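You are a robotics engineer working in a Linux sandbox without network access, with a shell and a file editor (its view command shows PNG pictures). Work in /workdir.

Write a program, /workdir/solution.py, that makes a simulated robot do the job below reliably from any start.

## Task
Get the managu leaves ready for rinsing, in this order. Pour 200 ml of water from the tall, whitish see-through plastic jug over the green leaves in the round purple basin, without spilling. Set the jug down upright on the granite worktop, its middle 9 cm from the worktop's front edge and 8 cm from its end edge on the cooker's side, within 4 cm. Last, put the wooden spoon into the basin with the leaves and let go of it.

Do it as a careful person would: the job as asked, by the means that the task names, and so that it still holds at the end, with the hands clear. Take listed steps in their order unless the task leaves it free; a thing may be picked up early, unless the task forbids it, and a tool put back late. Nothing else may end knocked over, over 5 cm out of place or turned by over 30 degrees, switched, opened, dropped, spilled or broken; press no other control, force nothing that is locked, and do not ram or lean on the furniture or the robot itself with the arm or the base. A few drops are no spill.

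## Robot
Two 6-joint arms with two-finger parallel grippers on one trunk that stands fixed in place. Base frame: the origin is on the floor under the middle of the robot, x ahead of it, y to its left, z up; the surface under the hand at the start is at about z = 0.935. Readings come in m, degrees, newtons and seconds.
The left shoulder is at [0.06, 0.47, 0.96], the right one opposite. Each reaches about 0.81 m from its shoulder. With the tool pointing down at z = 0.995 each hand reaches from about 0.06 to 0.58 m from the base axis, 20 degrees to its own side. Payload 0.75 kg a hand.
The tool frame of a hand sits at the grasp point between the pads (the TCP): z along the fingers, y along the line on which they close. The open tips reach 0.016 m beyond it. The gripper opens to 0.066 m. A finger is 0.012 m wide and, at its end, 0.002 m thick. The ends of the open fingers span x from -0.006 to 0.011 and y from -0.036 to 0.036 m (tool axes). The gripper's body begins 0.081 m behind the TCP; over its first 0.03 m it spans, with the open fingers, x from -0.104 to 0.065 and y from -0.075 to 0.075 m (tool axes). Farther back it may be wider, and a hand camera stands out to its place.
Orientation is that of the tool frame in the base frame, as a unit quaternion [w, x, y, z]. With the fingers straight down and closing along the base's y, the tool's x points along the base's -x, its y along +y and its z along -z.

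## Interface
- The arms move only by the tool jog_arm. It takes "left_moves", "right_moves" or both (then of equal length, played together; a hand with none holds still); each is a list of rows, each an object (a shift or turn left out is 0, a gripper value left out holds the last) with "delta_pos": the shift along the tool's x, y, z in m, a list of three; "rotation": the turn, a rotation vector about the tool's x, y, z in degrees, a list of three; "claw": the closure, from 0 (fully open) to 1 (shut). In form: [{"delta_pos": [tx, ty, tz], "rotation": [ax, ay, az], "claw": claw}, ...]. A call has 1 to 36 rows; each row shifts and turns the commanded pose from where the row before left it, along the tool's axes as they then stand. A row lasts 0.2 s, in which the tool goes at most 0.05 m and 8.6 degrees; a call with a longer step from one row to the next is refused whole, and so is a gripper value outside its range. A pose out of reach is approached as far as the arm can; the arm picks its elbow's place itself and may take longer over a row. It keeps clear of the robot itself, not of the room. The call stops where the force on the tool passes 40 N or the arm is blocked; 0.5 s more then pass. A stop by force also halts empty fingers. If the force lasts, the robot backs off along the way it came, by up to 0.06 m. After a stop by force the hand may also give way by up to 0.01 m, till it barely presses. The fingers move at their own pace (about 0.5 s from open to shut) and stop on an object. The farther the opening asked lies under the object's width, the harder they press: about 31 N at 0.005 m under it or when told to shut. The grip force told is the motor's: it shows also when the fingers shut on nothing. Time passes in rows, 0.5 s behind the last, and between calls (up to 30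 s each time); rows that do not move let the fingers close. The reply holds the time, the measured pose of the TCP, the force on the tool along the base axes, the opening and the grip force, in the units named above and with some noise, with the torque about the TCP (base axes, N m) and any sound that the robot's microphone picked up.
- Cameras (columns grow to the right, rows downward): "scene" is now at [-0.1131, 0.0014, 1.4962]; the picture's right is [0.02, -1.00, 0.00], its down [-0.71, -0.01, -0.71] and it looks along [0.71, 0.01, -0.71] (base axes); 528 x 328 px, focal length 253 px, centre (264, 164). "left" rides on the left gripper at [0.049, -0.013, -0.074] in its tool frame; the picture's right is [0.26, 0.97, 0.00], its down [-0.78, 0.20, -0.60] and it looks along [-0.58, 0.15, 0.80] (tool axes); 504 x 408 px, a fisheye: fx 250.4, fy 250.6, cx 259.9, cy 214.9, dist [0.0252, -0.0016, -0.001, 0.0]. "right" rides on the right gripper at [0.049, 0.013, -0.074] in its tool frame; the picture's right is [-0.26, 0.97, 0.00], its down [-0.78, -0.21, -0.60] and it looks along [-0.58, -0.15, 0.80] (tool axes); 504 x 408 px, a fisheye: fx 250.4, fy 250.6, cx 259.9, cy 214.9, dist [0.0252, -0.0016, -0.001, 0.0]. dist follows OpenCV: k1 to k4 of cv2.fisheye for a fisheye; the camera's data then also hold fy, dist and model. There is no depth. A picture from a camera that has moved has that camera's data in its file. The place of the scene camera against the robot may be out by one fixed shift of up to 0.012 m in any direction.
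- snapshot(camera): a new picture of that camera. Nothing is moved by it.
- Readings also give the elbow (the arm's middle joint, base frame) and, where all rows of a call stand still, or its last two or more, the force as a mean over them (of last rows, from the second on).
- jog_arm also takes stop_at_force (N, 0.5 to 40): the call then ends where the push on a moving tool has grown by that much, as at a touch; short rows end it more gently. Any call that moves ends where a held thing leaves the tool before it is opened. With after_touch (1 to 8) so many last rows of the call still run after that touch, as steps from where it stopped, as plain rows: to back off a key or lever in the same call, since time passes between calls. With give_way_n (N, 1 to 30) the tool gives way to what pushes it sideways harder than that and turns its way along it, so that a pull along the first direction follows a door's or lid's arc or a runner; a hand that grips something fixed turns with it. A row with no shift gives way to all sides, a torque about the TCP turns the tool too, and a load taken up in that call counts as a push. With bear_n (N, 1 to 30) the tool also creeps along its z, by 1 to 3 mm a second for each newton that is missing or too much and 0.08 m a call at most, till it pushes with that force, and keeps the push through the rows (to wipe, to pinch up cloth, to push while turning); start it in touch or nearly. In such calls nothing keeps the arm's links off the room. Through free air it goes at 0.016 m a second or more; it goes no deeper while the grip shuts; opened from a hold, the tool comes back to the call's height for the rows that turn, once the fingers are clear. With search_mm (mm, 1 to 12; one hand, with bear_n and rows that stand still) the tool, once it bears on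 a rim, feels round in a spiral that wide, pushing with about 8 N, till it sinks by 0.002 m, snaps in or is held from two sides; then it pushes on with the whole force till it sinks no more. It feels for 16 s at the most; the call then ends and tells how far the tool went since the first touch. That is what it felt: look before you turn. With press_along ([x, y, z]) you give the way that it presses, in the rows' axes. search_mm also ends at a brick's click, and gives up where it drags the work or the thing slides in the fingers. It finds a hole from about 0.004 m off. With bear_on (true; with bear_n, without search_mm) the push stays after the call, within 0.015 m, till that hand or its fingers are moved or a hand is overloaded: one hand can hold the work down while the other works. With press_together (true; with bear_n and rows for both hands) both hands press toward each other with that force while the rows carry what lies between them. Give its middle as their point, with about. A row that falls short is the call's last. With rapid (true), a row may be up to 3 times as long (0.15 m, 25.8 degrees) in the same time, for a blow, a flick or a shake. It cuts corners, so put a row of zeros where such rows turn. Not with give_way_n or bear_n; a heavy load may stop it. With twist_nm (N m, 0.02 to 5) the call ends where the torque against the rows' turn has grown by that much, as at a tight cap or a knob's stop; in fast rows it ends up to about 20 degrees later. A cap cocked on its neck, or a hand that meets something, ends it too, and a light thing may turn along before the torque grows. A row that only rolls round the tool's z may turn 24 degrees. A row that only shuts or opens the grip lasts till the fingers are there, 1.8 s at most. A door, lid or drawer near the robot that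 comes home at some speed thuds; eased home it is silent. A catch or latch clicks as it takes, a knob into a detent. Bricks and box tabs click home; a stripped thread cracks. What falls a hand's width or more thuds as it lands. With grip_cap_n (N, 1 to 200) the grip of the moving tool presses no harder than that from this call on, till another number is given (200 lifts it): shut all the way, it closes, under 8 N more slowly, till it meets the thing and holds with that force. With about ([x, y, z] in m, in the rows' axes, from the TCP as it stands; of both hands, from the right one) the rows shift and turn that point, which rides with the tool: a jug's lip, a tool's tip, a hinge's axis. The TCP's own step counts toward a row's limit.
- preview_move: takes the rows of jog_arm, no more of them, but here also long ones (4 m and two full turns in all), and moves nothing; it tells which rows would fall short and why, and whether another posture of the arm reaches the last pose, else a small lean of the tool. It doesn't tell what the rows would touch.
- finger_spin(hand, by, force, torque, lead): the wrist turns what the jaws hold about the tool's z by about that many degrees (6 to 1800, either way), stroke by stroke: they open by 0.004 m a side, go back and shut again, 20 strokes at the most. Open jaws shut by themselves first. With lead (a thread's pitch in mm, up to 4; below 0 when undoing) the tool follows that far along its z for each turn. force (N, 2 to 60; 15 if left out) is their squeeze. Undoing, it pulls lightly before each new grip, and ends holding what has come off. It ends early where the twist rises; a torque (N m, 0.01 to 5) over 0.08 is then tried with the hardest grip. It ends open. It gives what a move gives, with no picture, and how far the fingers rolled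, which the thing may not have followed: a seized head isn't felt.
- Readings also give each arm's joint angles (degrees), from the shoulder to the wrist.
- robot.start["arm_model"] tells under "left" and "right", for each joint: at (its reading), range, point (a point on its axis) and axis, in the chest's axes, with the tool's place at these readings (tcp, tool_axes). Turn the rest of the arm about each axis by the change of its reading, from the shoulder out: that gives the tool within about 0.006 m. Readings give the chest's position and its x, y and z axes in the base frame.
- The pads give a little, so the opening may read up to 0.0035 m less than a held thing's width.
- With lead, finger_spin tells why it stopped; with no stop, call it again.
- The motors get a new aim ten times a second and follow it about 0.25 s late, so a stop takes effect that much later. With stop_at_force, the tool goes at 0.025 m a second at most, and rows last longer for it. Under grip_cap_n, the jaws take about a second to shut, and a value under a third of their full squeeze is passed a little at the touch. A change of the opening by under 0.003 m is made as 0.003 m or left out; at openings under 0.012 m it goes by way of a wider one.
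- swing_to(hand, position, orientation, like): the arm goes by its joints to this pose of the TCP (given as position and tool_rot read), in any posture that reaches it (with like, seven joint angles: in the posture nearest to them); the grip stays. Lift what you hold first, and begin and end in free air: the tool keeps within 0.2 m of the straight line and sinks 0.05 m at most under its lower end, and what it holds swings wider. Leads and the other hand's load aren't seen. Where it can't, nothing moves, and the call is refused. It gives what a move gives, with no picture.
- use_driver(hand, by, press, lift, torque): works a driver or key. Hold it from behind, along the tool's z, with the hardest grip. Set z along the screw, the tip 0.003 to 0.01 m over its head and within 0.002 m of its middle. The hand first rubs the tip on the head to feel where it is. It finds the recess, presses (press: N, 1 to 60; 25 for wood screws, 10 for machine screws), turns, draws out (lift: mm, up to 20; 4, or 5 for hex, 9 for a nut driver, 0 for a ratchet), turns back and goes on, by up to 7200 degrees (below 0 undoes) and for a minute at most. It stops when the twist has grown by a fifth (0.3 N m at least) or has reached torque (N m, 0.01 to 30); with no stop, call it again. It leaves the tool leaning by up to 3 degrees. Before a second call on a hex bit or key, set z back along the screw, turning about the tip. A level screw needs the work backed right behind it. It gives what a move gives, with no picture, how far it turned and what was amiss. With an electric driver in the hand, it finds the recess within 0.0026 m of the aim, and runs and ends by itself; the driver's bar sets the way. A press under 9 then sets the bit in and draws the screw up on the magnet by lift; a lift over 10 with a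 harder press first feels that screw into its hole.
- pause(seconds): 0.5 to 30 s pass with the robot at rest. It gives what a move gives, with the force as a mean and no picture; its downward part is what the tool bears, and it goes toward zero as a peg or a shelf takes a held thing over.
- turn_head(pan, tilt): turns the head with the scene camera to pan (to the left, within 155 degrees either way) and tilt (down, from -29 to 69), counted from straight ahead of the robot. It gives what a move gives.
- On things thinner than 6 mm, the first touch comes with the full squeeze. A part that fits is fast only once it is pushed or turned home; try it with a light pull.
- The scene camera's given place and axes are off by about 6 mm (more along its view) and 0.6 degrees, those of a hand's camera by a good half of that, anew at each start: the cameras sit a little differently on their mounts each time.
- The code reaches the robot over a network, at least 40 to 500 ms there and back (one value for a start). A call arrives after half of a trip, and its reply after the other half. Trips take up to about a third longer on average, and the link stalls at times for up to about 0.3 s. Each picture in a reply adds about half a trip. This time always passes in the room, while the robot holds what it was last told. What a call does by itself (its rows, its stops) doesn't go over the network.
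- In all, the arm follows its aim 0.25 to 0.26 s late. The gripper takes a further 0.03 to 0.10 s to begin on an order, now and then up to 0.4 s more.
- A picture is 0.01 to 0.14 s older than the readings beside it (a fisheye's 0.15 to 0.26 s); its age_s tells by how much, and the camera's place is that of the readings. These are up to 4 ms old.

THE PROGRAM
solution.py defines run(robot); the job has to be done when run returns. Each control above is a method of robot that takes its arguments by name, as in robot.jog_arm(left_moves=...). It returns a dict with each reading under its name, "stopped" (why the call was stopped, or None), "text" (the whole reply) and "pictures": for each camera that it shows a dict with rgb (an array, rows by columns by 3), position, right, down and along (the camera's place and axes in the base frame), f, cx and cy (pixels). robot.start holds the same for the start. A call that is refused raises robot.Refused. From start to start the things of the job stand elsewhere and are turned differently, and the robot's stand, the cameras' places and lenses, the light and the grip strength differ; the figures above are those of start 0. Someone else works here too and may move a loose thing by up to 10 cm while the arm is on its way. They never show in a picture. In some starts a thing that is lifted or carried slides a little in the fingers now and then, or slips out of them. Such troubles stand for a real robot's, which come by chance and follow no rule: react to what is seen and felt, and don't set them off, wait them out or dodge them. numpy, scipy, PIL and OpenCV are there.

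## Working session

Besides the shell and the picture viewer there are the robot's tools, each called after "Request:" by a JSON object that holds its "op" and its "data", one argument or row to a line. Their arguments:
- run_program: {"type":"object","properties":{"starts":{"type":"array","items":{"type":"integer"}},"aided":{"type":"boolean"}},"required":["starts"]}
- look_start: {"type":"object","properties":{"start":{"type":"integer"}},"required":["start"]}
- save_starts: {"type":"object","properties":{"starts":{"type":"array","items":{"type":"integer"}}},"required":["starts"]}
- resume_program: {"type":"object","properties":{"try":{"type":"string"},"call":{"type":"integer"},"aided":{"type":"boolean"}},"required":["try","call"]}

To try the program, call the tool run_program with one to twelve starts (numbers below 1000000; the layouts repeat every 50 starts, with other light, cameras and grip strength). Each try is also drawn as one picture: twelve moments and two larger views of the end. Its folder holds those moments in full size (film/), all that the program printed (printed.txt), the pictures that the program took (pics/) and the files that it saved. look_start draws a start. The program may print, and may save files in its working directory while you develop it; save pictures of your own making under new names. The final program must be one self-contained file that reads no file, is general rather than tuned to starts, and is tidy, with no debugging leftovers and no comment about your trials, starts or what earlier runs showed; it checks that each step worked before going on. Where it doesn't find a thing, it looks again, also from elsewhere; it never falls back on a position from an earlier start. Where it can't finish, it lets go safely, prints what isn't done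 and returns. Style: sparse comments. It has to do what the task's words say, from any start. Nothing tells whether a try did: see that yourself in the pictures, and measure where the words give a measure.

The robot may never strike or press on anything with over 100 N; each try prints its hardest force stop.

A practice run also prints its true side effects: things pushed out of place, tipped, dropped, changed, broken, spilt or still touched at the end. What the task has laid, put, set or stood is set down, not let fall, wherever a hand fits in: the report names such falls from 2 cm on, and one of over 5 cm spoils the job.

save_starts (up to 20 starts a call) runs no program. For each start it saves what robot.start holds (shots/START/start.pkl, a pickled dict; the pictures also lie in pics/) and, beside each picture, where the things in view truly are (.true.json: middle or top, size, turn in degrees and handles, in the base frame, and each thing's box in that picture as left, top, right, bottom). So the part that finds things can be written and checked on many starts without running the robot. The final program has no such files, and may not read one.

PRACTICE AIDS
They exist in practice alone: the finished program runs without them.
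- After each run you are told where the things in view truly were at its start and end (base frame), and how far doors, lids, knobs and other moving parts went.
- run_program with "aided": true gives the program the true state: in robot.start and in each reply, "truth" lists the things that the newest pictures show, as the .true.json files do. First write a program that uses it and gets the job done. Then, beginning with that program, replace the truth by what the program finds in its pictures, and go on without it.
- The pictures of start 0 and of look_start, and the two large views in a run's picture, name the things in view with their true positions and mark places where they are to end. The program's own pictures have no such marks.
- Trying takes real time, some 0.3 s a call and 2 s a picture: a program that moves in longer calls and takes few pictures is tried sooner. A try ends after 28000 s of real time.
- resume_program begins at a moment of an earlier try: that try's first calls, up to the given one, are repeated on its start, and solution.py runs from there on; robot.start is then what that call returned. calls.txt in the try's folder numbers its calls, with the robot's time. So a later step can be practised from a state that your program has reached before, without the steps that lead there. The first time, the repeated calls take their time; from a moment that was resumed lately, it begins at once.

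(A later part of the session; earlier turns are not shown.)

```bash
cd /workdir; ls; wc -l src/*.py dev/*.py; cat dev/build.sh
```

```text
__pycache__
dev
pics
runs
shots
solution.py
src
start0
   240 src/a_geom.py
   120 src/b_calib.py
   251 src/c_jug.py
   192 src/d_find.py
   264 src/e_arm.py
   202 src/f_plan.py
   519 src/g_job.py
    40 dev/cam.py
    19 dev/e1.py
    15 dev/e2.py
    18 dev/e3.py
    32 dev/e4.py
    48 dev/e5.py
    52 dev/e6.py
    13 dev/e7.py
     6 dev/enh.py
    25 dev/feas.py
    76 dev/gmap.py
    48 dev/h.py
    32 dev/hooks.py
    10 dev/inhand.py
   122 dev/lib0.py
    14 dev/mk_replay.py
    14 dev/mont.py
     9 dev/moved.py
    57 dev/rec.py
    18 dev/replay.py
    14 dev/slips.py
    22 dev/sp.py
    21 dev/spf.py
    56 dev/standing.py
     7 dev/sub.py
    12 dev/summ.py
    21 dev/t.py
    13 dev/t2.py
    10 dev/tl.py
     5 dev/wdata.py
    18 dev/wt.py
    19 dev/wtrack.py
    56 dev/x_collect.py
     8 dev/x_drop.py
    10 dev/x_hand.py
     3 dev/x_spoon.py
  2751 total
#!/bin/bash
cd /workdir; cat src/[a-y]_*.py > solution.py
if [ "$1" != final ]; then python3 - "$@" <<'P'
import sys
h=open('dev/hooks.py').read()+''.join(open(f).read() for f in sys.argv[1:])
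open('solution.py','a').write('\nSTANDING='+repr(open('dev/standing.py').read())+'\nHOOKS='+repr(h)+'\n'+open('dev/rec.py').read())
P
fi
python3 -m py_compile solution.py && wc -l solution.py
```

```bash
cd /workdir; cat src/g_job.py
```

```text
# ---------------------------------------------------------------- the job

WATER = 200.0
GOAL = np.array([0.09, -0.08, 0.0])
LEANS = (0, 8, 16)
ATTEMPTS = 8


def eyes_round(middle, radii, heights, bearings=range(0, 360, 30)):
    radius, height, bearing = grid(radii, heights, bearings).T
    return middle + ring(radius, height, bearing)


def apart(a, b):
    return np.linalg.norm((a - b)[:2])


def tipped(jug, point, angle):
    """The jug tipped further by this angle about one of its points."""
    hinge = pose(apply(jug, point), rz(azimuth(jug[:3, 2])))
    return hinge @ pose(np.zeros(3), ry(angle)) @ inv(hinge) @ jug


class Job:
    """The left hand handles the jug while the right one watches; the right one handles the spoon."""

    def __init__(self, robot):
        self.robot, self.room = robot, Room()
        self.left, self.right = Arm(robot, "left", self.room), Arm(robot, "right", self.room)
        self.left.partner, self.right.partner = self.right, self.left
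        self.scene_error = np.zeros(3)
        self.jug_grip = self.spoon_grip = None
        self.full, self.poured = None, 0.0
        self.jug_measured = self.at_jug = self.at_spoon = self.spoon_laid = False

    # ---- looking

    def scene(self, find, what):
        """What find makes of the scene camera's picture; the head is turned until it makes something of it."""
        for head in (None, (18, 48), (-18, 48), (0, 34), (0, 45)):
            if head:
                self.robot.turn_head(pan=head[0], tilt=head[1])
            found = find(View(self.robot.snapshot(camera="scene")["pictures"]["scene"]))
            if found is not None:
                return found
        raise Trouble(f"{what} is not in sight")

    def search(self, find, what, arm, near):
        """As scene; if that fails, a hand looks from above."""
        try:
            return self.scene(find, what)
        except Trouble:
            for view in arm.survey(near, eyes_round(near, (0.05, 0.15, 0.25), (0.34, 0.42)), 4):
                found = find(view)
                if found is not None:
                    return found
            raise

    def see_basin(self, view=None):
        """Note where the basin is, and tell how far it has moved; a hand's picture corrects the scene camera."""
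        room = self.room
        seen = self.scene(find_basin, "the basin")
        close = view and find_basin(view)
        if close is not None and apart(close, seen) < 0.05:
            self.scene_error = seen - close
        before, room.basin = room.basin, seen - self.scene_error
        return apart(before, room.basin)

    def check_basin(self):
        before = self.room.basin
        if self.see_basin() > 0.015:
            raise Trouble("the basin was moved")
        self.room.basin = before

    def look_round(self):
        """Rough places of the things from the scene camera, then both hands' calibration and the exact corner."""
        def find(view):
            found = find_basin(view), spot_jug(view), find_corner([view])
            return None if any(thing is None for thing in found) else found

        left, room = self.left, self.room
        room.basin, place, room.corner = self.scene(find, "the basin, the jug or the worktop's edge")
        room.jug, room.jug_doubt = pose(place), 0.03
        beside = np.array([room.corner[0] + 0.16, room.basin[1] - 0.24, TOP])
        list(self.right.survey(beside, eyes_round(beside, (0.05, 0.15), (0.24, 0.32)), 5))
        self.measure_jug(6)
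        corner = find_corner(left.calibration.views)
        for _ in range(3):
            if corner is not None and abs(corner[0] - room.corner[0]) < 0.06:
                room.corner = corner
            edges = room.corner + [[0, 0, 0], [0.15, 0, 0], [0, -0.2, 0], [-0.04, 0.06, 0]]
            left.watch(edges, eyes_round(room.corner + [0.01, -0.01, 0], [0.01], (0.33, 0.37), (0, 180)))
            corner = find_corner([left.look(calibrate=True)])
            if corner is not None and apart(corner, room.corner) < 0.025:
                room.corner = corner
                return
        raise Trouble("the worktop's corner is not in sight")

    def measure_jug(self, count=3):
        """The left camera measures the standing jug, and the right one is set to watch it."""
        left, room = self.left, self.room
        views, watched = [], None
        for _ in range(6):
            place, room.jug_doubt = room.jug[:3, 3], 0.08
            if watched is None or apart(watched, place) > 0.04:
                self.watch_jug(room.jug)
                watched = place
            views += left.survey(place + 0.12 * UP, eyes_round(place, (0.08, 0.16, 0.24), (0.32, 0.37, 0.42)), count)
            jug, count = find_jug(views, place)
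            if jug is None:
                left.travel(left.home)
                room.jug = pose(self.search(spot_jug, "the jug", left, room.corner + [0.18, -0.1, 0]))
                continue
            room.jug = jug
            if count == 0:
                seen = self.see_standing(0.07)
                if seen is not None:
                    self.right.calibration.align(seen[:3, 3], jug[:3, 3])
                    room.jug_doubt, self.jug_measured = 0.0, True
                    return
                watched, count = None, 1
        raise Trouble("the jug does not stand in sight")

    def watch_jug(self, jug):
        eyes = eyes_round(jug[:3, 3], (0.32, 0.38, 0.44), (0.28, 0.34, 0.4), range(-140, -69, 10))
        self.right.watch(apply(jug, JUG_POINTS[::3] * [1.3, 1.3, 1.15]), eyes)

    def see_standing(self, within):
        """The standing jug as the right camera sees it, or None if it is not within that distance of its known place."""
        view = self.right.look()
        place = spot_jug(view, self.room.jug[:3, 3], within)
        if place is not None:
            jug, shares = fit_standing([view], pose(place, self.room.jug[:3, :3]))
            return jug if shares[0] > 0.35 else None

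    def check_jug(self):
        jug = self.see_standing(0.015)
        if jug is None or apart(jug[:3, 3], self.room.jug[:3, 3]) > 0.007:
            raise Trouble("the jug is not where it was")

    @property
    def held(self):
        return self.left.tool @ inv(self.jug_grip)

    def note_held(self, jug):
        self.jug_grip, self.room.jug = inv(jug) @ self.left.tool, jug

    def see_held(self):
        """Note how the jug now sits in the hand; tells whether it was seen."""
        self.check_hold()
        for jug, share in find_held(self.right.look(), self.held):
            if share > 0.62:
                self.note_held(jug)
                return True
        return False

    def check_hold(self):
        if not 0.007 < self.left.opening < 0.026:
            raise Trouble("the jug's handle is not between the fingers")

    # ---- taking the jug

    def goal(self):
        goal = self.room.corner + GOAL
        return goal + unit(goal - self.room.basin) * np.clip(0.225 - apart(goal, self.room.basin), 0, 0.02)

    def goal_poses(self):
        """The jug at its goal, turned in many ways."""
        return pose(self.goal(), rz(np.arange(-200.0, 0.0, 10.0))) @ pose(-JUG_MIDDLE)

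    def rate_grips(self):
        """A function that tells, for standing jugs, the ease of the whole job with each grip; and the best it can be."""
        left, room = self.left, self.room
        grips = [handle_grip(lean) for lean in LEANS]
        onward = [taking_ease(left, room, self.goal_poses(), grip).max() for grip in grips]
        if self.poured < WATER - 10:
            onward = np.minimum(onward, [plan_pour(left, room, grip)[0] for grip in grips])

        def rate(jugs):
            ease = np.array([np.minimum(taking_ease(left, room, jugs, grip), limit) for grip, limit in zip(grips, onward)])
            wrist_turns_over = np.array([left.calibration.readings(jugs @ grip)[:, 3] > 0 for grip in grips])
            return ease * np.where(wrist_turns_over, np.array([[0.65], [0.85], [1]]), np.array([[0.9], [1], [0.9]]))

        return rate, max(onward)

    def close_in(self, take, opening, stand_off):
        """Bring the left hand to this grip on the standing jug, and shut it."""
        left = self.left
        left.grip(opening)
        left.travel(left.calibration.readings(backed(take, stand_off)), check=self.check_jug)
        left.settle(backed(take, stand_off), 0.003)
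        self.at_jug, self.jug_measured = True, False
        left.move(backed(take, 0.038), step=0.012)
        left.settle(backed(take, 0.038))
        self.check_jug()
        left.move(take, step=0.01)
        left.settle(take, 0.002, 2)
        left.grip(0)

    def leave_jug(self):
        left = self.left
        left.grip(0.034)
        self.jug_grip = None
        for _ in range(2):
            left.move(backed(left.tool, 0.04), step=0.012)
        self.at_jug = False
        left.grip(FULL_OPENING)

    def turn_jug(self, rate):
        """Take the jug by its rim and stand it so that its handle can be taken."""
        left, room = self.left, self.room
        here, goal = room.jug[:3, 3] * [1, 1, 0] + TOP * UP, self.goal()
        places = np.array([here, (here + goal) / 2, goal, goal + [0.06, 0, 0], goal + [0.12, 0, 0]])
        places = places[np.all((places - room.corner)[:, :2] * [1, -1] > 0.062, 1)]
        ease, grip, path = plan_turn(left, room, places, lambda jugs: rate(jugs).max(0))
        if ease < 0.1:
            raise Trouble("the jug cannot be turned to the hand")
        self.close_in(room.jug @ grip, RIM_OPENING, 0.06)
        grip = inv(room.jug) @ left.tool
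        left.move(path[0] @ grip, step=0.006)
        try:
            left.move(*(path[1:] @ grip), step=0.012, turn=4)
        finally:
            room.jug = left.tool @ inv(grip)
            left.move(shifted(left.tool, (TOP - 0.002 - room.jug[2, 3]) * UP), step=0.005, rest=2)
            room.jug[2, 3] = TOP
        self.leave_jug()

    def take_jug(self):
        """Hold the jug by its handle, a little above the worktop."""
        left, room = self.left, self.room
        for turns in range(3):
            if not self.jug_measured:
                self.measure_jug()
            self.see_basin(self.right.look())
            rate, top = self.rate_grips()
            ease = rate(room.jug[None])[:, 0]
            if ease.max() > (0.5, 0.25, -99)[turns] * top:
                break
            self.turn_jug(rate)
        if ease.max() < 0.05:
            raise Trouble("the jug's handle is out of reach")
        self.close_in(room.jug @ handle_grip(LEANS[np.argmax(ease)]), HANDLE_OPENING, STAND_OFF)
        self.check_hold()
        self.jug_grip = inv(room.jug) @ left.tool
        left.move(shifted(left.tool, (HOVER + 0.015) * UP), step=0.006, rest=3)
        if not self.see_held():
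            raise Trouble("the jug does not show in the hand")

    def carry(self, ends):
        ease, path = plan_carry(self.left, self.room, self.held, ends, self.jug_grip)
        if ease < 0.05:
            raise Trouble("there is no free way for the jug")
        self.left.move(*(path[1:] @ self.jug_grip), step=0.012, turn=3, rest=2)
        self.room.jug = self.held
        return path[-1]

    # ---- pouring

    def tip(self, spot, bearing, to, **pace):
        """Tip the jug along its way, from the tilt that it has to this one."""
        now = tilt_of(self.held)
        self.left.move(*(pouring(spot, bearing, np.linspace(now, to, 2 + int(abs(to - now) / 5))[1:]) @ self.jug_grip), **pace)

    def tip_back(self):
        """End the flow by raising the spout."""
        left, room = self.left, self.room
        angles = np.linspace(0, min(50 - tilt_of(self.held), 0), 7)[1:]
        ways = [np.array([tipped(self.held, pivot, a) for a in angles]) for pivot in np.linspace(0.8 * LIP, JUG_FOOT * heading(0), 4)]
        way = max(ways, key=lambda jugs: min(left.ease(jugs @ self.jug_grip, room.gap_without_jug, 0.02), jug_ease(room, jugs) / 2))
        left.move(*(way @ self.jug_grip), step=0.015, turn=3, rest=5)
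        self.room.jug = self.held

    def see_water(self, volumes):
        """The millilitres in the tilted jug."""
        self.check_hold()
        for _ in range(3):
            view = self.right.look()
            for jug, _ in find_held(view, self.held):
                jug, volume, share = read_water(view, jug, volumes[volumes > 0])
                if share > 0.68:
                    self.note_held(jug)
                    return volume
            self.robot.pause(seconds=1)
        raise Trouble("the water in the jug cannot be seen")

    def gauge_water(self, spot, bearing):
        """Tip the jug nearly as far as it keeps its water, and tell how much that is."""
        readings, volumes, tilt = [], np.arange(10, 650, 12), 65
        for _ in range(8):
            self.tip(spot, bearing, tilt, step=0.008, turn=1.5, rest=8)
            self.check_basin()
            volume = self.see_water(volumes)
            if tilt_of(self.held) > 62:
                readings.append(volume)
                volumes = volume + np.arange(-60, 61, 10)
            if len(readings) >= 4 and np.ptp(readings[-4:]) < 30:
                return np.mean(readings[-4:])
            onset = tilt_to_keep(volume)
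            tilt = max(min((tilt_of(self.held) + onset) / 2, onset - 2), 65)
        raise Trouble("the water in the jug cannot be measured")

    def pour(self):
        left, room = self.left, self.room
        if self.jug_grip is None:
            self.take_jug()
        self.see_basin()
        ease, spot, bearing = plan_pour(left, room, self.jug_grip)
        if ease < 0.05:
            raise Trouble("the basin is out of reach")
        jugs = pouring(spot, bearing, np.array([65.0, 75.0, 85.0]))
        eyes = eyes_round(apply(jugs[0], LIP), (0.14, 0.17, 0.2), (0.16, 0.19), bearing + np.arange(-16, 17, 8))
        mouth = apply(jugs, rim_points(np.arange(0, 360, 20.0))).reshape(-1, 3)
        self.right.watch(mouth, eyes, left.body(left.calibration.readings(jugs @ self.jug_grip)))
        self.carry(pouring(spot, bearing, np.array([tilt_of(self.held) * (tilt_of(self.held) > 20)])))
        for tilt in (20, 38, 52):
            if tilt > tilt_of(self.held):
                self.check_basin()
                self.tip(spot, bearing, tilt, step=0.012, turn=2.5, rest=4)
                self.see_held()
        volume = self.gauge_water(spot, bearing)
        self.full = self.full or volume
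        for _ in range(30):
            self.poured = self.full - volume
            if self.poured > WATER - 4:
                return self.tip_back()
            self.check_basin()
            portion = min(0.6 * (WATER - self.poured) + 3, 45)
            turn = tilt_to_keep(volume - portion) - tilt_to_keep(max(capacity(self.held) - 15, volume))
            if tilt_of(self.held) > LAST_TILT:
                break
            left.move(tipped(self.held, LIP, np.clip(turn, 0.15, 2.5)) @ self.jug_grip, step=0.004, turn=0.4, rest=18)
            volume = self.see_water(volume + np.arange(-100, 21, 10))
        raise Trouble("no more water comes out of the jug")

    # ---- setting the jug down

    def set_jug_down(self):
        left, room = self.left, self.room
        self.see_basin()
        goals = self.goal_poses()
        ease = taking_ease(left, room, goals, self.jug_grip)
        goal = shifted(self.carry(shifted(goals[ease > min(0.8, ease.max() - 0.1)], HOVER * UP)), -HOVER * UP)
        self.watch_jug(goal)
        for height in (0.016, 0.01, -0.001):
            if not self.see_held():
                raise Trouble("the jug does not show in the hand")
            goal[:3, :3] = rz(azimuth(self.held[:3, 0]))
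            left.move(shifted(goal, height * UP) @ self.jug_grip, step=0.004, turn=1, rest=3)
        self.see_held()
        if self.held[2, 3] > TOP + 0.008:
            left.move(shifted(left.tool, (TOP - self.held[2, 3]) * UP), step=0.004, rest=3)
        room.jug = goal
        self.leave_jug()

    def jug_in_place(self):
        if not self.jug_measured:
            self.measure_jug()
        return apart(apply(self.room.jug, JUG_MIDDLE), self.goal()) < 0.02

    def place_jug(self):
        if self.jug_grip is None and not self.jug_in_place():
            self.take_jug()
        if self.jug_grip is not None:
            self.set_jug_down()
        if not self.jug_in_place():
            raise Trouble("the jug does not stand at its place")
        self.left.travel(self.left.home)

    # ---- the spoon

    def measure_spoon(self):
        right, room = self.right, self.room
        try:
            rough = pose(room.basin) if self.spoon_in_basin() else self.scene(lambda view: find_spoon([view], room.corner), "the spoon")
        except Trouble:
            rough = pose(room.basin - [0, 0.2, 0])
        right.grip(FULL_OPENING)
        right.watch(room.basin + ring(BASIN_RIM, BASIN_HEIGHT, np.arange(0, 360, 30.0)),
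                    eyes_round(room.basin, (0.2, 0.28), (0.3, 0.36)))
        self.see_basin(right.look(calibrate=True))
        eyes = eyes_round(rough[:3, 3], (0.01, 0.08, 0.15, 0.22), (0.24, 0.3))
        list(right.survey(rough[:3, 3], eyes, 2))
        right.watch(apply(rough, SPOON_POINTS), eyes)
        right.look(calibrate=True)
        spoon = find_spoon(right.calibration.views[-4:], room.corner)
        if spoon is None:
            raise Trouble("the spoon is not in sight")
        room.spoon = spoon
        room.map_free(right.calibration.views[-10:])

    def low_clearance(self, q):
        def gap(points):
            return np.min([room.low_hand_gap(points), points[..., 2] - TOP, cloud_gap(points, apply(room.spoon, SPOON_POINTS))], 0)

        room = self.room
        return self.right.clearance(q, gap, SPOON_OPENING)

    def holds_spoon(self):
        return 0.005 < self.right.opening < 0.02

    def take_spoon(self, grip):
        right, room = self.right, self.room
        right.grip(SPOON_OPENING)
        right.travel(right.calibration.readings(backed(room.spoon @ grip, 0.055)), self.low_clearance)
        self.at_spoon = True
        for before in (0.05, 0.022):
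            right.settle(backed(room.spoon @ grip, before), 0.002)
            view = right.look()
            spoon = fit_spoon([view], room.corner, room.spoon, [0.015, 0.004, 0, 0, 0, 1.5], grip[:3, 3])
            if not shows_spoon(view, room.corner, spoon) or apart(spoon[:3, 3], room.spoon[:3, 3]) > 0.02:
                raise Trouble("the spoon is not where it was")
            room.spoon = spoon
        take, self.spoon_laid = room.spoon @ grip, False
        if lies_flat(room.spoon):
            right.move(shifted(take, (0.006 + SPOON_OPENING / 2 * abs(take[2, 1])) * UP), step=0.005)
            right.press_down([{}] * 7 + [claw(0.018)] * 6 + [claw(0)] * 4, 3)
        else:
            right.settle(backed(take, -np.clip(backed(take, -0.016)[2, 3] - TOP, 0, 0.008)), 0.002)
            right.grip(0)
        self.spoon_grip = inv(room.spoon) @ right.tool if not lies_flat(room.spoon) else grip
        right.settle(shifted(take, LIFT), 0.008)
        if not self.holds_spoon():
            raise Trouble("the fingers missed the spoon")

    def lay_spoon(self, spoon):
        right, room = self.right, self.room
        ease, path = plan_spoon_way(right, room, right.tool @ inv(self.spoon_grip), shifted(spoon, LIFT), self.spoon_grip)
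        if ease < 0:
            raise Trouble("there is no free way for the spoon")
        right.follow(path, step=0.018, turn=5)
        right.settle(shifted(spoon, 0.02 * UP) @ self.spoon_grip, 0.003)
        self.check_basin()
        right.move(shifted(spoon, (-0.001 if lies_flat(spoon) else 0.005) * UP) @ self.spoon_grip, step=0.005, rest=3)
        if not self.holds_spoon():
            raise Trouble("the spoon slipped out of the fingers")
        room.spoon, self.spoon_laid = spoon, True
        self.leave_spoon()

    def leave_spoon(self):
        right = self.right
        right.grip(0.026)
        self.spoon_grip = None
        right.settle(backed(right.tool, 0.05), 0.015)
        self.at_spoon = False
        right.travel(right.home, self.low_clearance)

    def spoon_in_basin(self):
        self.see_basin()
        return self.scene(lambda view: wood_in_basin(view, self.room.basin), "the basin") > 8e-4

    def put_spoon_in(self):
        """A spoon that has fallen into the basin is taken again and laid down properly."""
        right, room = self.right, self.room
        for _ in range(4):
            better = None
            if self.spoon_grip is None:
                right.travel(right.home)
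                if self.spoon_laid and self.spoon_in_basin():
                    return
                self.measure_spoon()
                grip, better = plan_spoon(right, room)
                if grip is None:
                    raise Trouble("the spoon is out of reach")
                self.take_spoon(grip)
            self.see_basin()
            ease, spoons = laying_ease(right, room, self.spoon_grip[None])
            self.lay_spoon(better if better is not None else spoons[0] if ease[0] > 0.03 else room.spoon)
        raise Trouble("the spoon does not stay in the basin")

    # ---- when a step fails

    def recover(self):
        """End any flow, and draw back a hand that holds nothing."""
        if self.jug_grip is not None:
            self.left.grip(0)
            if 0.007 < self.left.opening < 0.026:
                self.tip_back()
            else:
                self.room.jug = pose(self.held[:3, 3] * [1, 1, 0] + TOP * UP)
                self.leave_jug()
        elif self.at_jug:
            self.leave_jug()
        self.jug_measured = False
        if self.at_spoon and (self.spoon_grip is None or not self.holds_spoon()):
            self.leave_spoon()

    def let_go(self):
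        """Put down what is still held."""
        if self.jug_grip is not None:
            self.set_jug_down()
        if self.spoon_grip is not None:
            self.lay_spoon(self.room.spoon)


def run(robot):
    job = Job(robot)

    def attempt(step, times):
        for _ in range(times):
            try:
                step()
                return True
            except (Trouble, robot.Refused) as trouble:
                print(f"Setback: {trouble}.")
                if step != job.recover:
                    attempt(job.recover, 2)
        return False

    steps = [(job.look_round, "find the things"), (job.pour, "pour 200 ml of water over the leaves"),
             (job.place_jug, "set the jug down at its place"), (job.put_spoon_in, "put the spoon into the basin")]
    for k, (step, _) in enumerate(steps):
        if not attempt(step, ATTEMPTS):
            attempt(job.let_go, 3)
            print(f"Not done: {'; '.join(name for _, name in steps[k:])}. About {job.poured:.0f} ml were poured.")
            return
    print(f"Done: about {job.poured:.0f} ml poured, the jug at its place, the spoon in the basin.")
```

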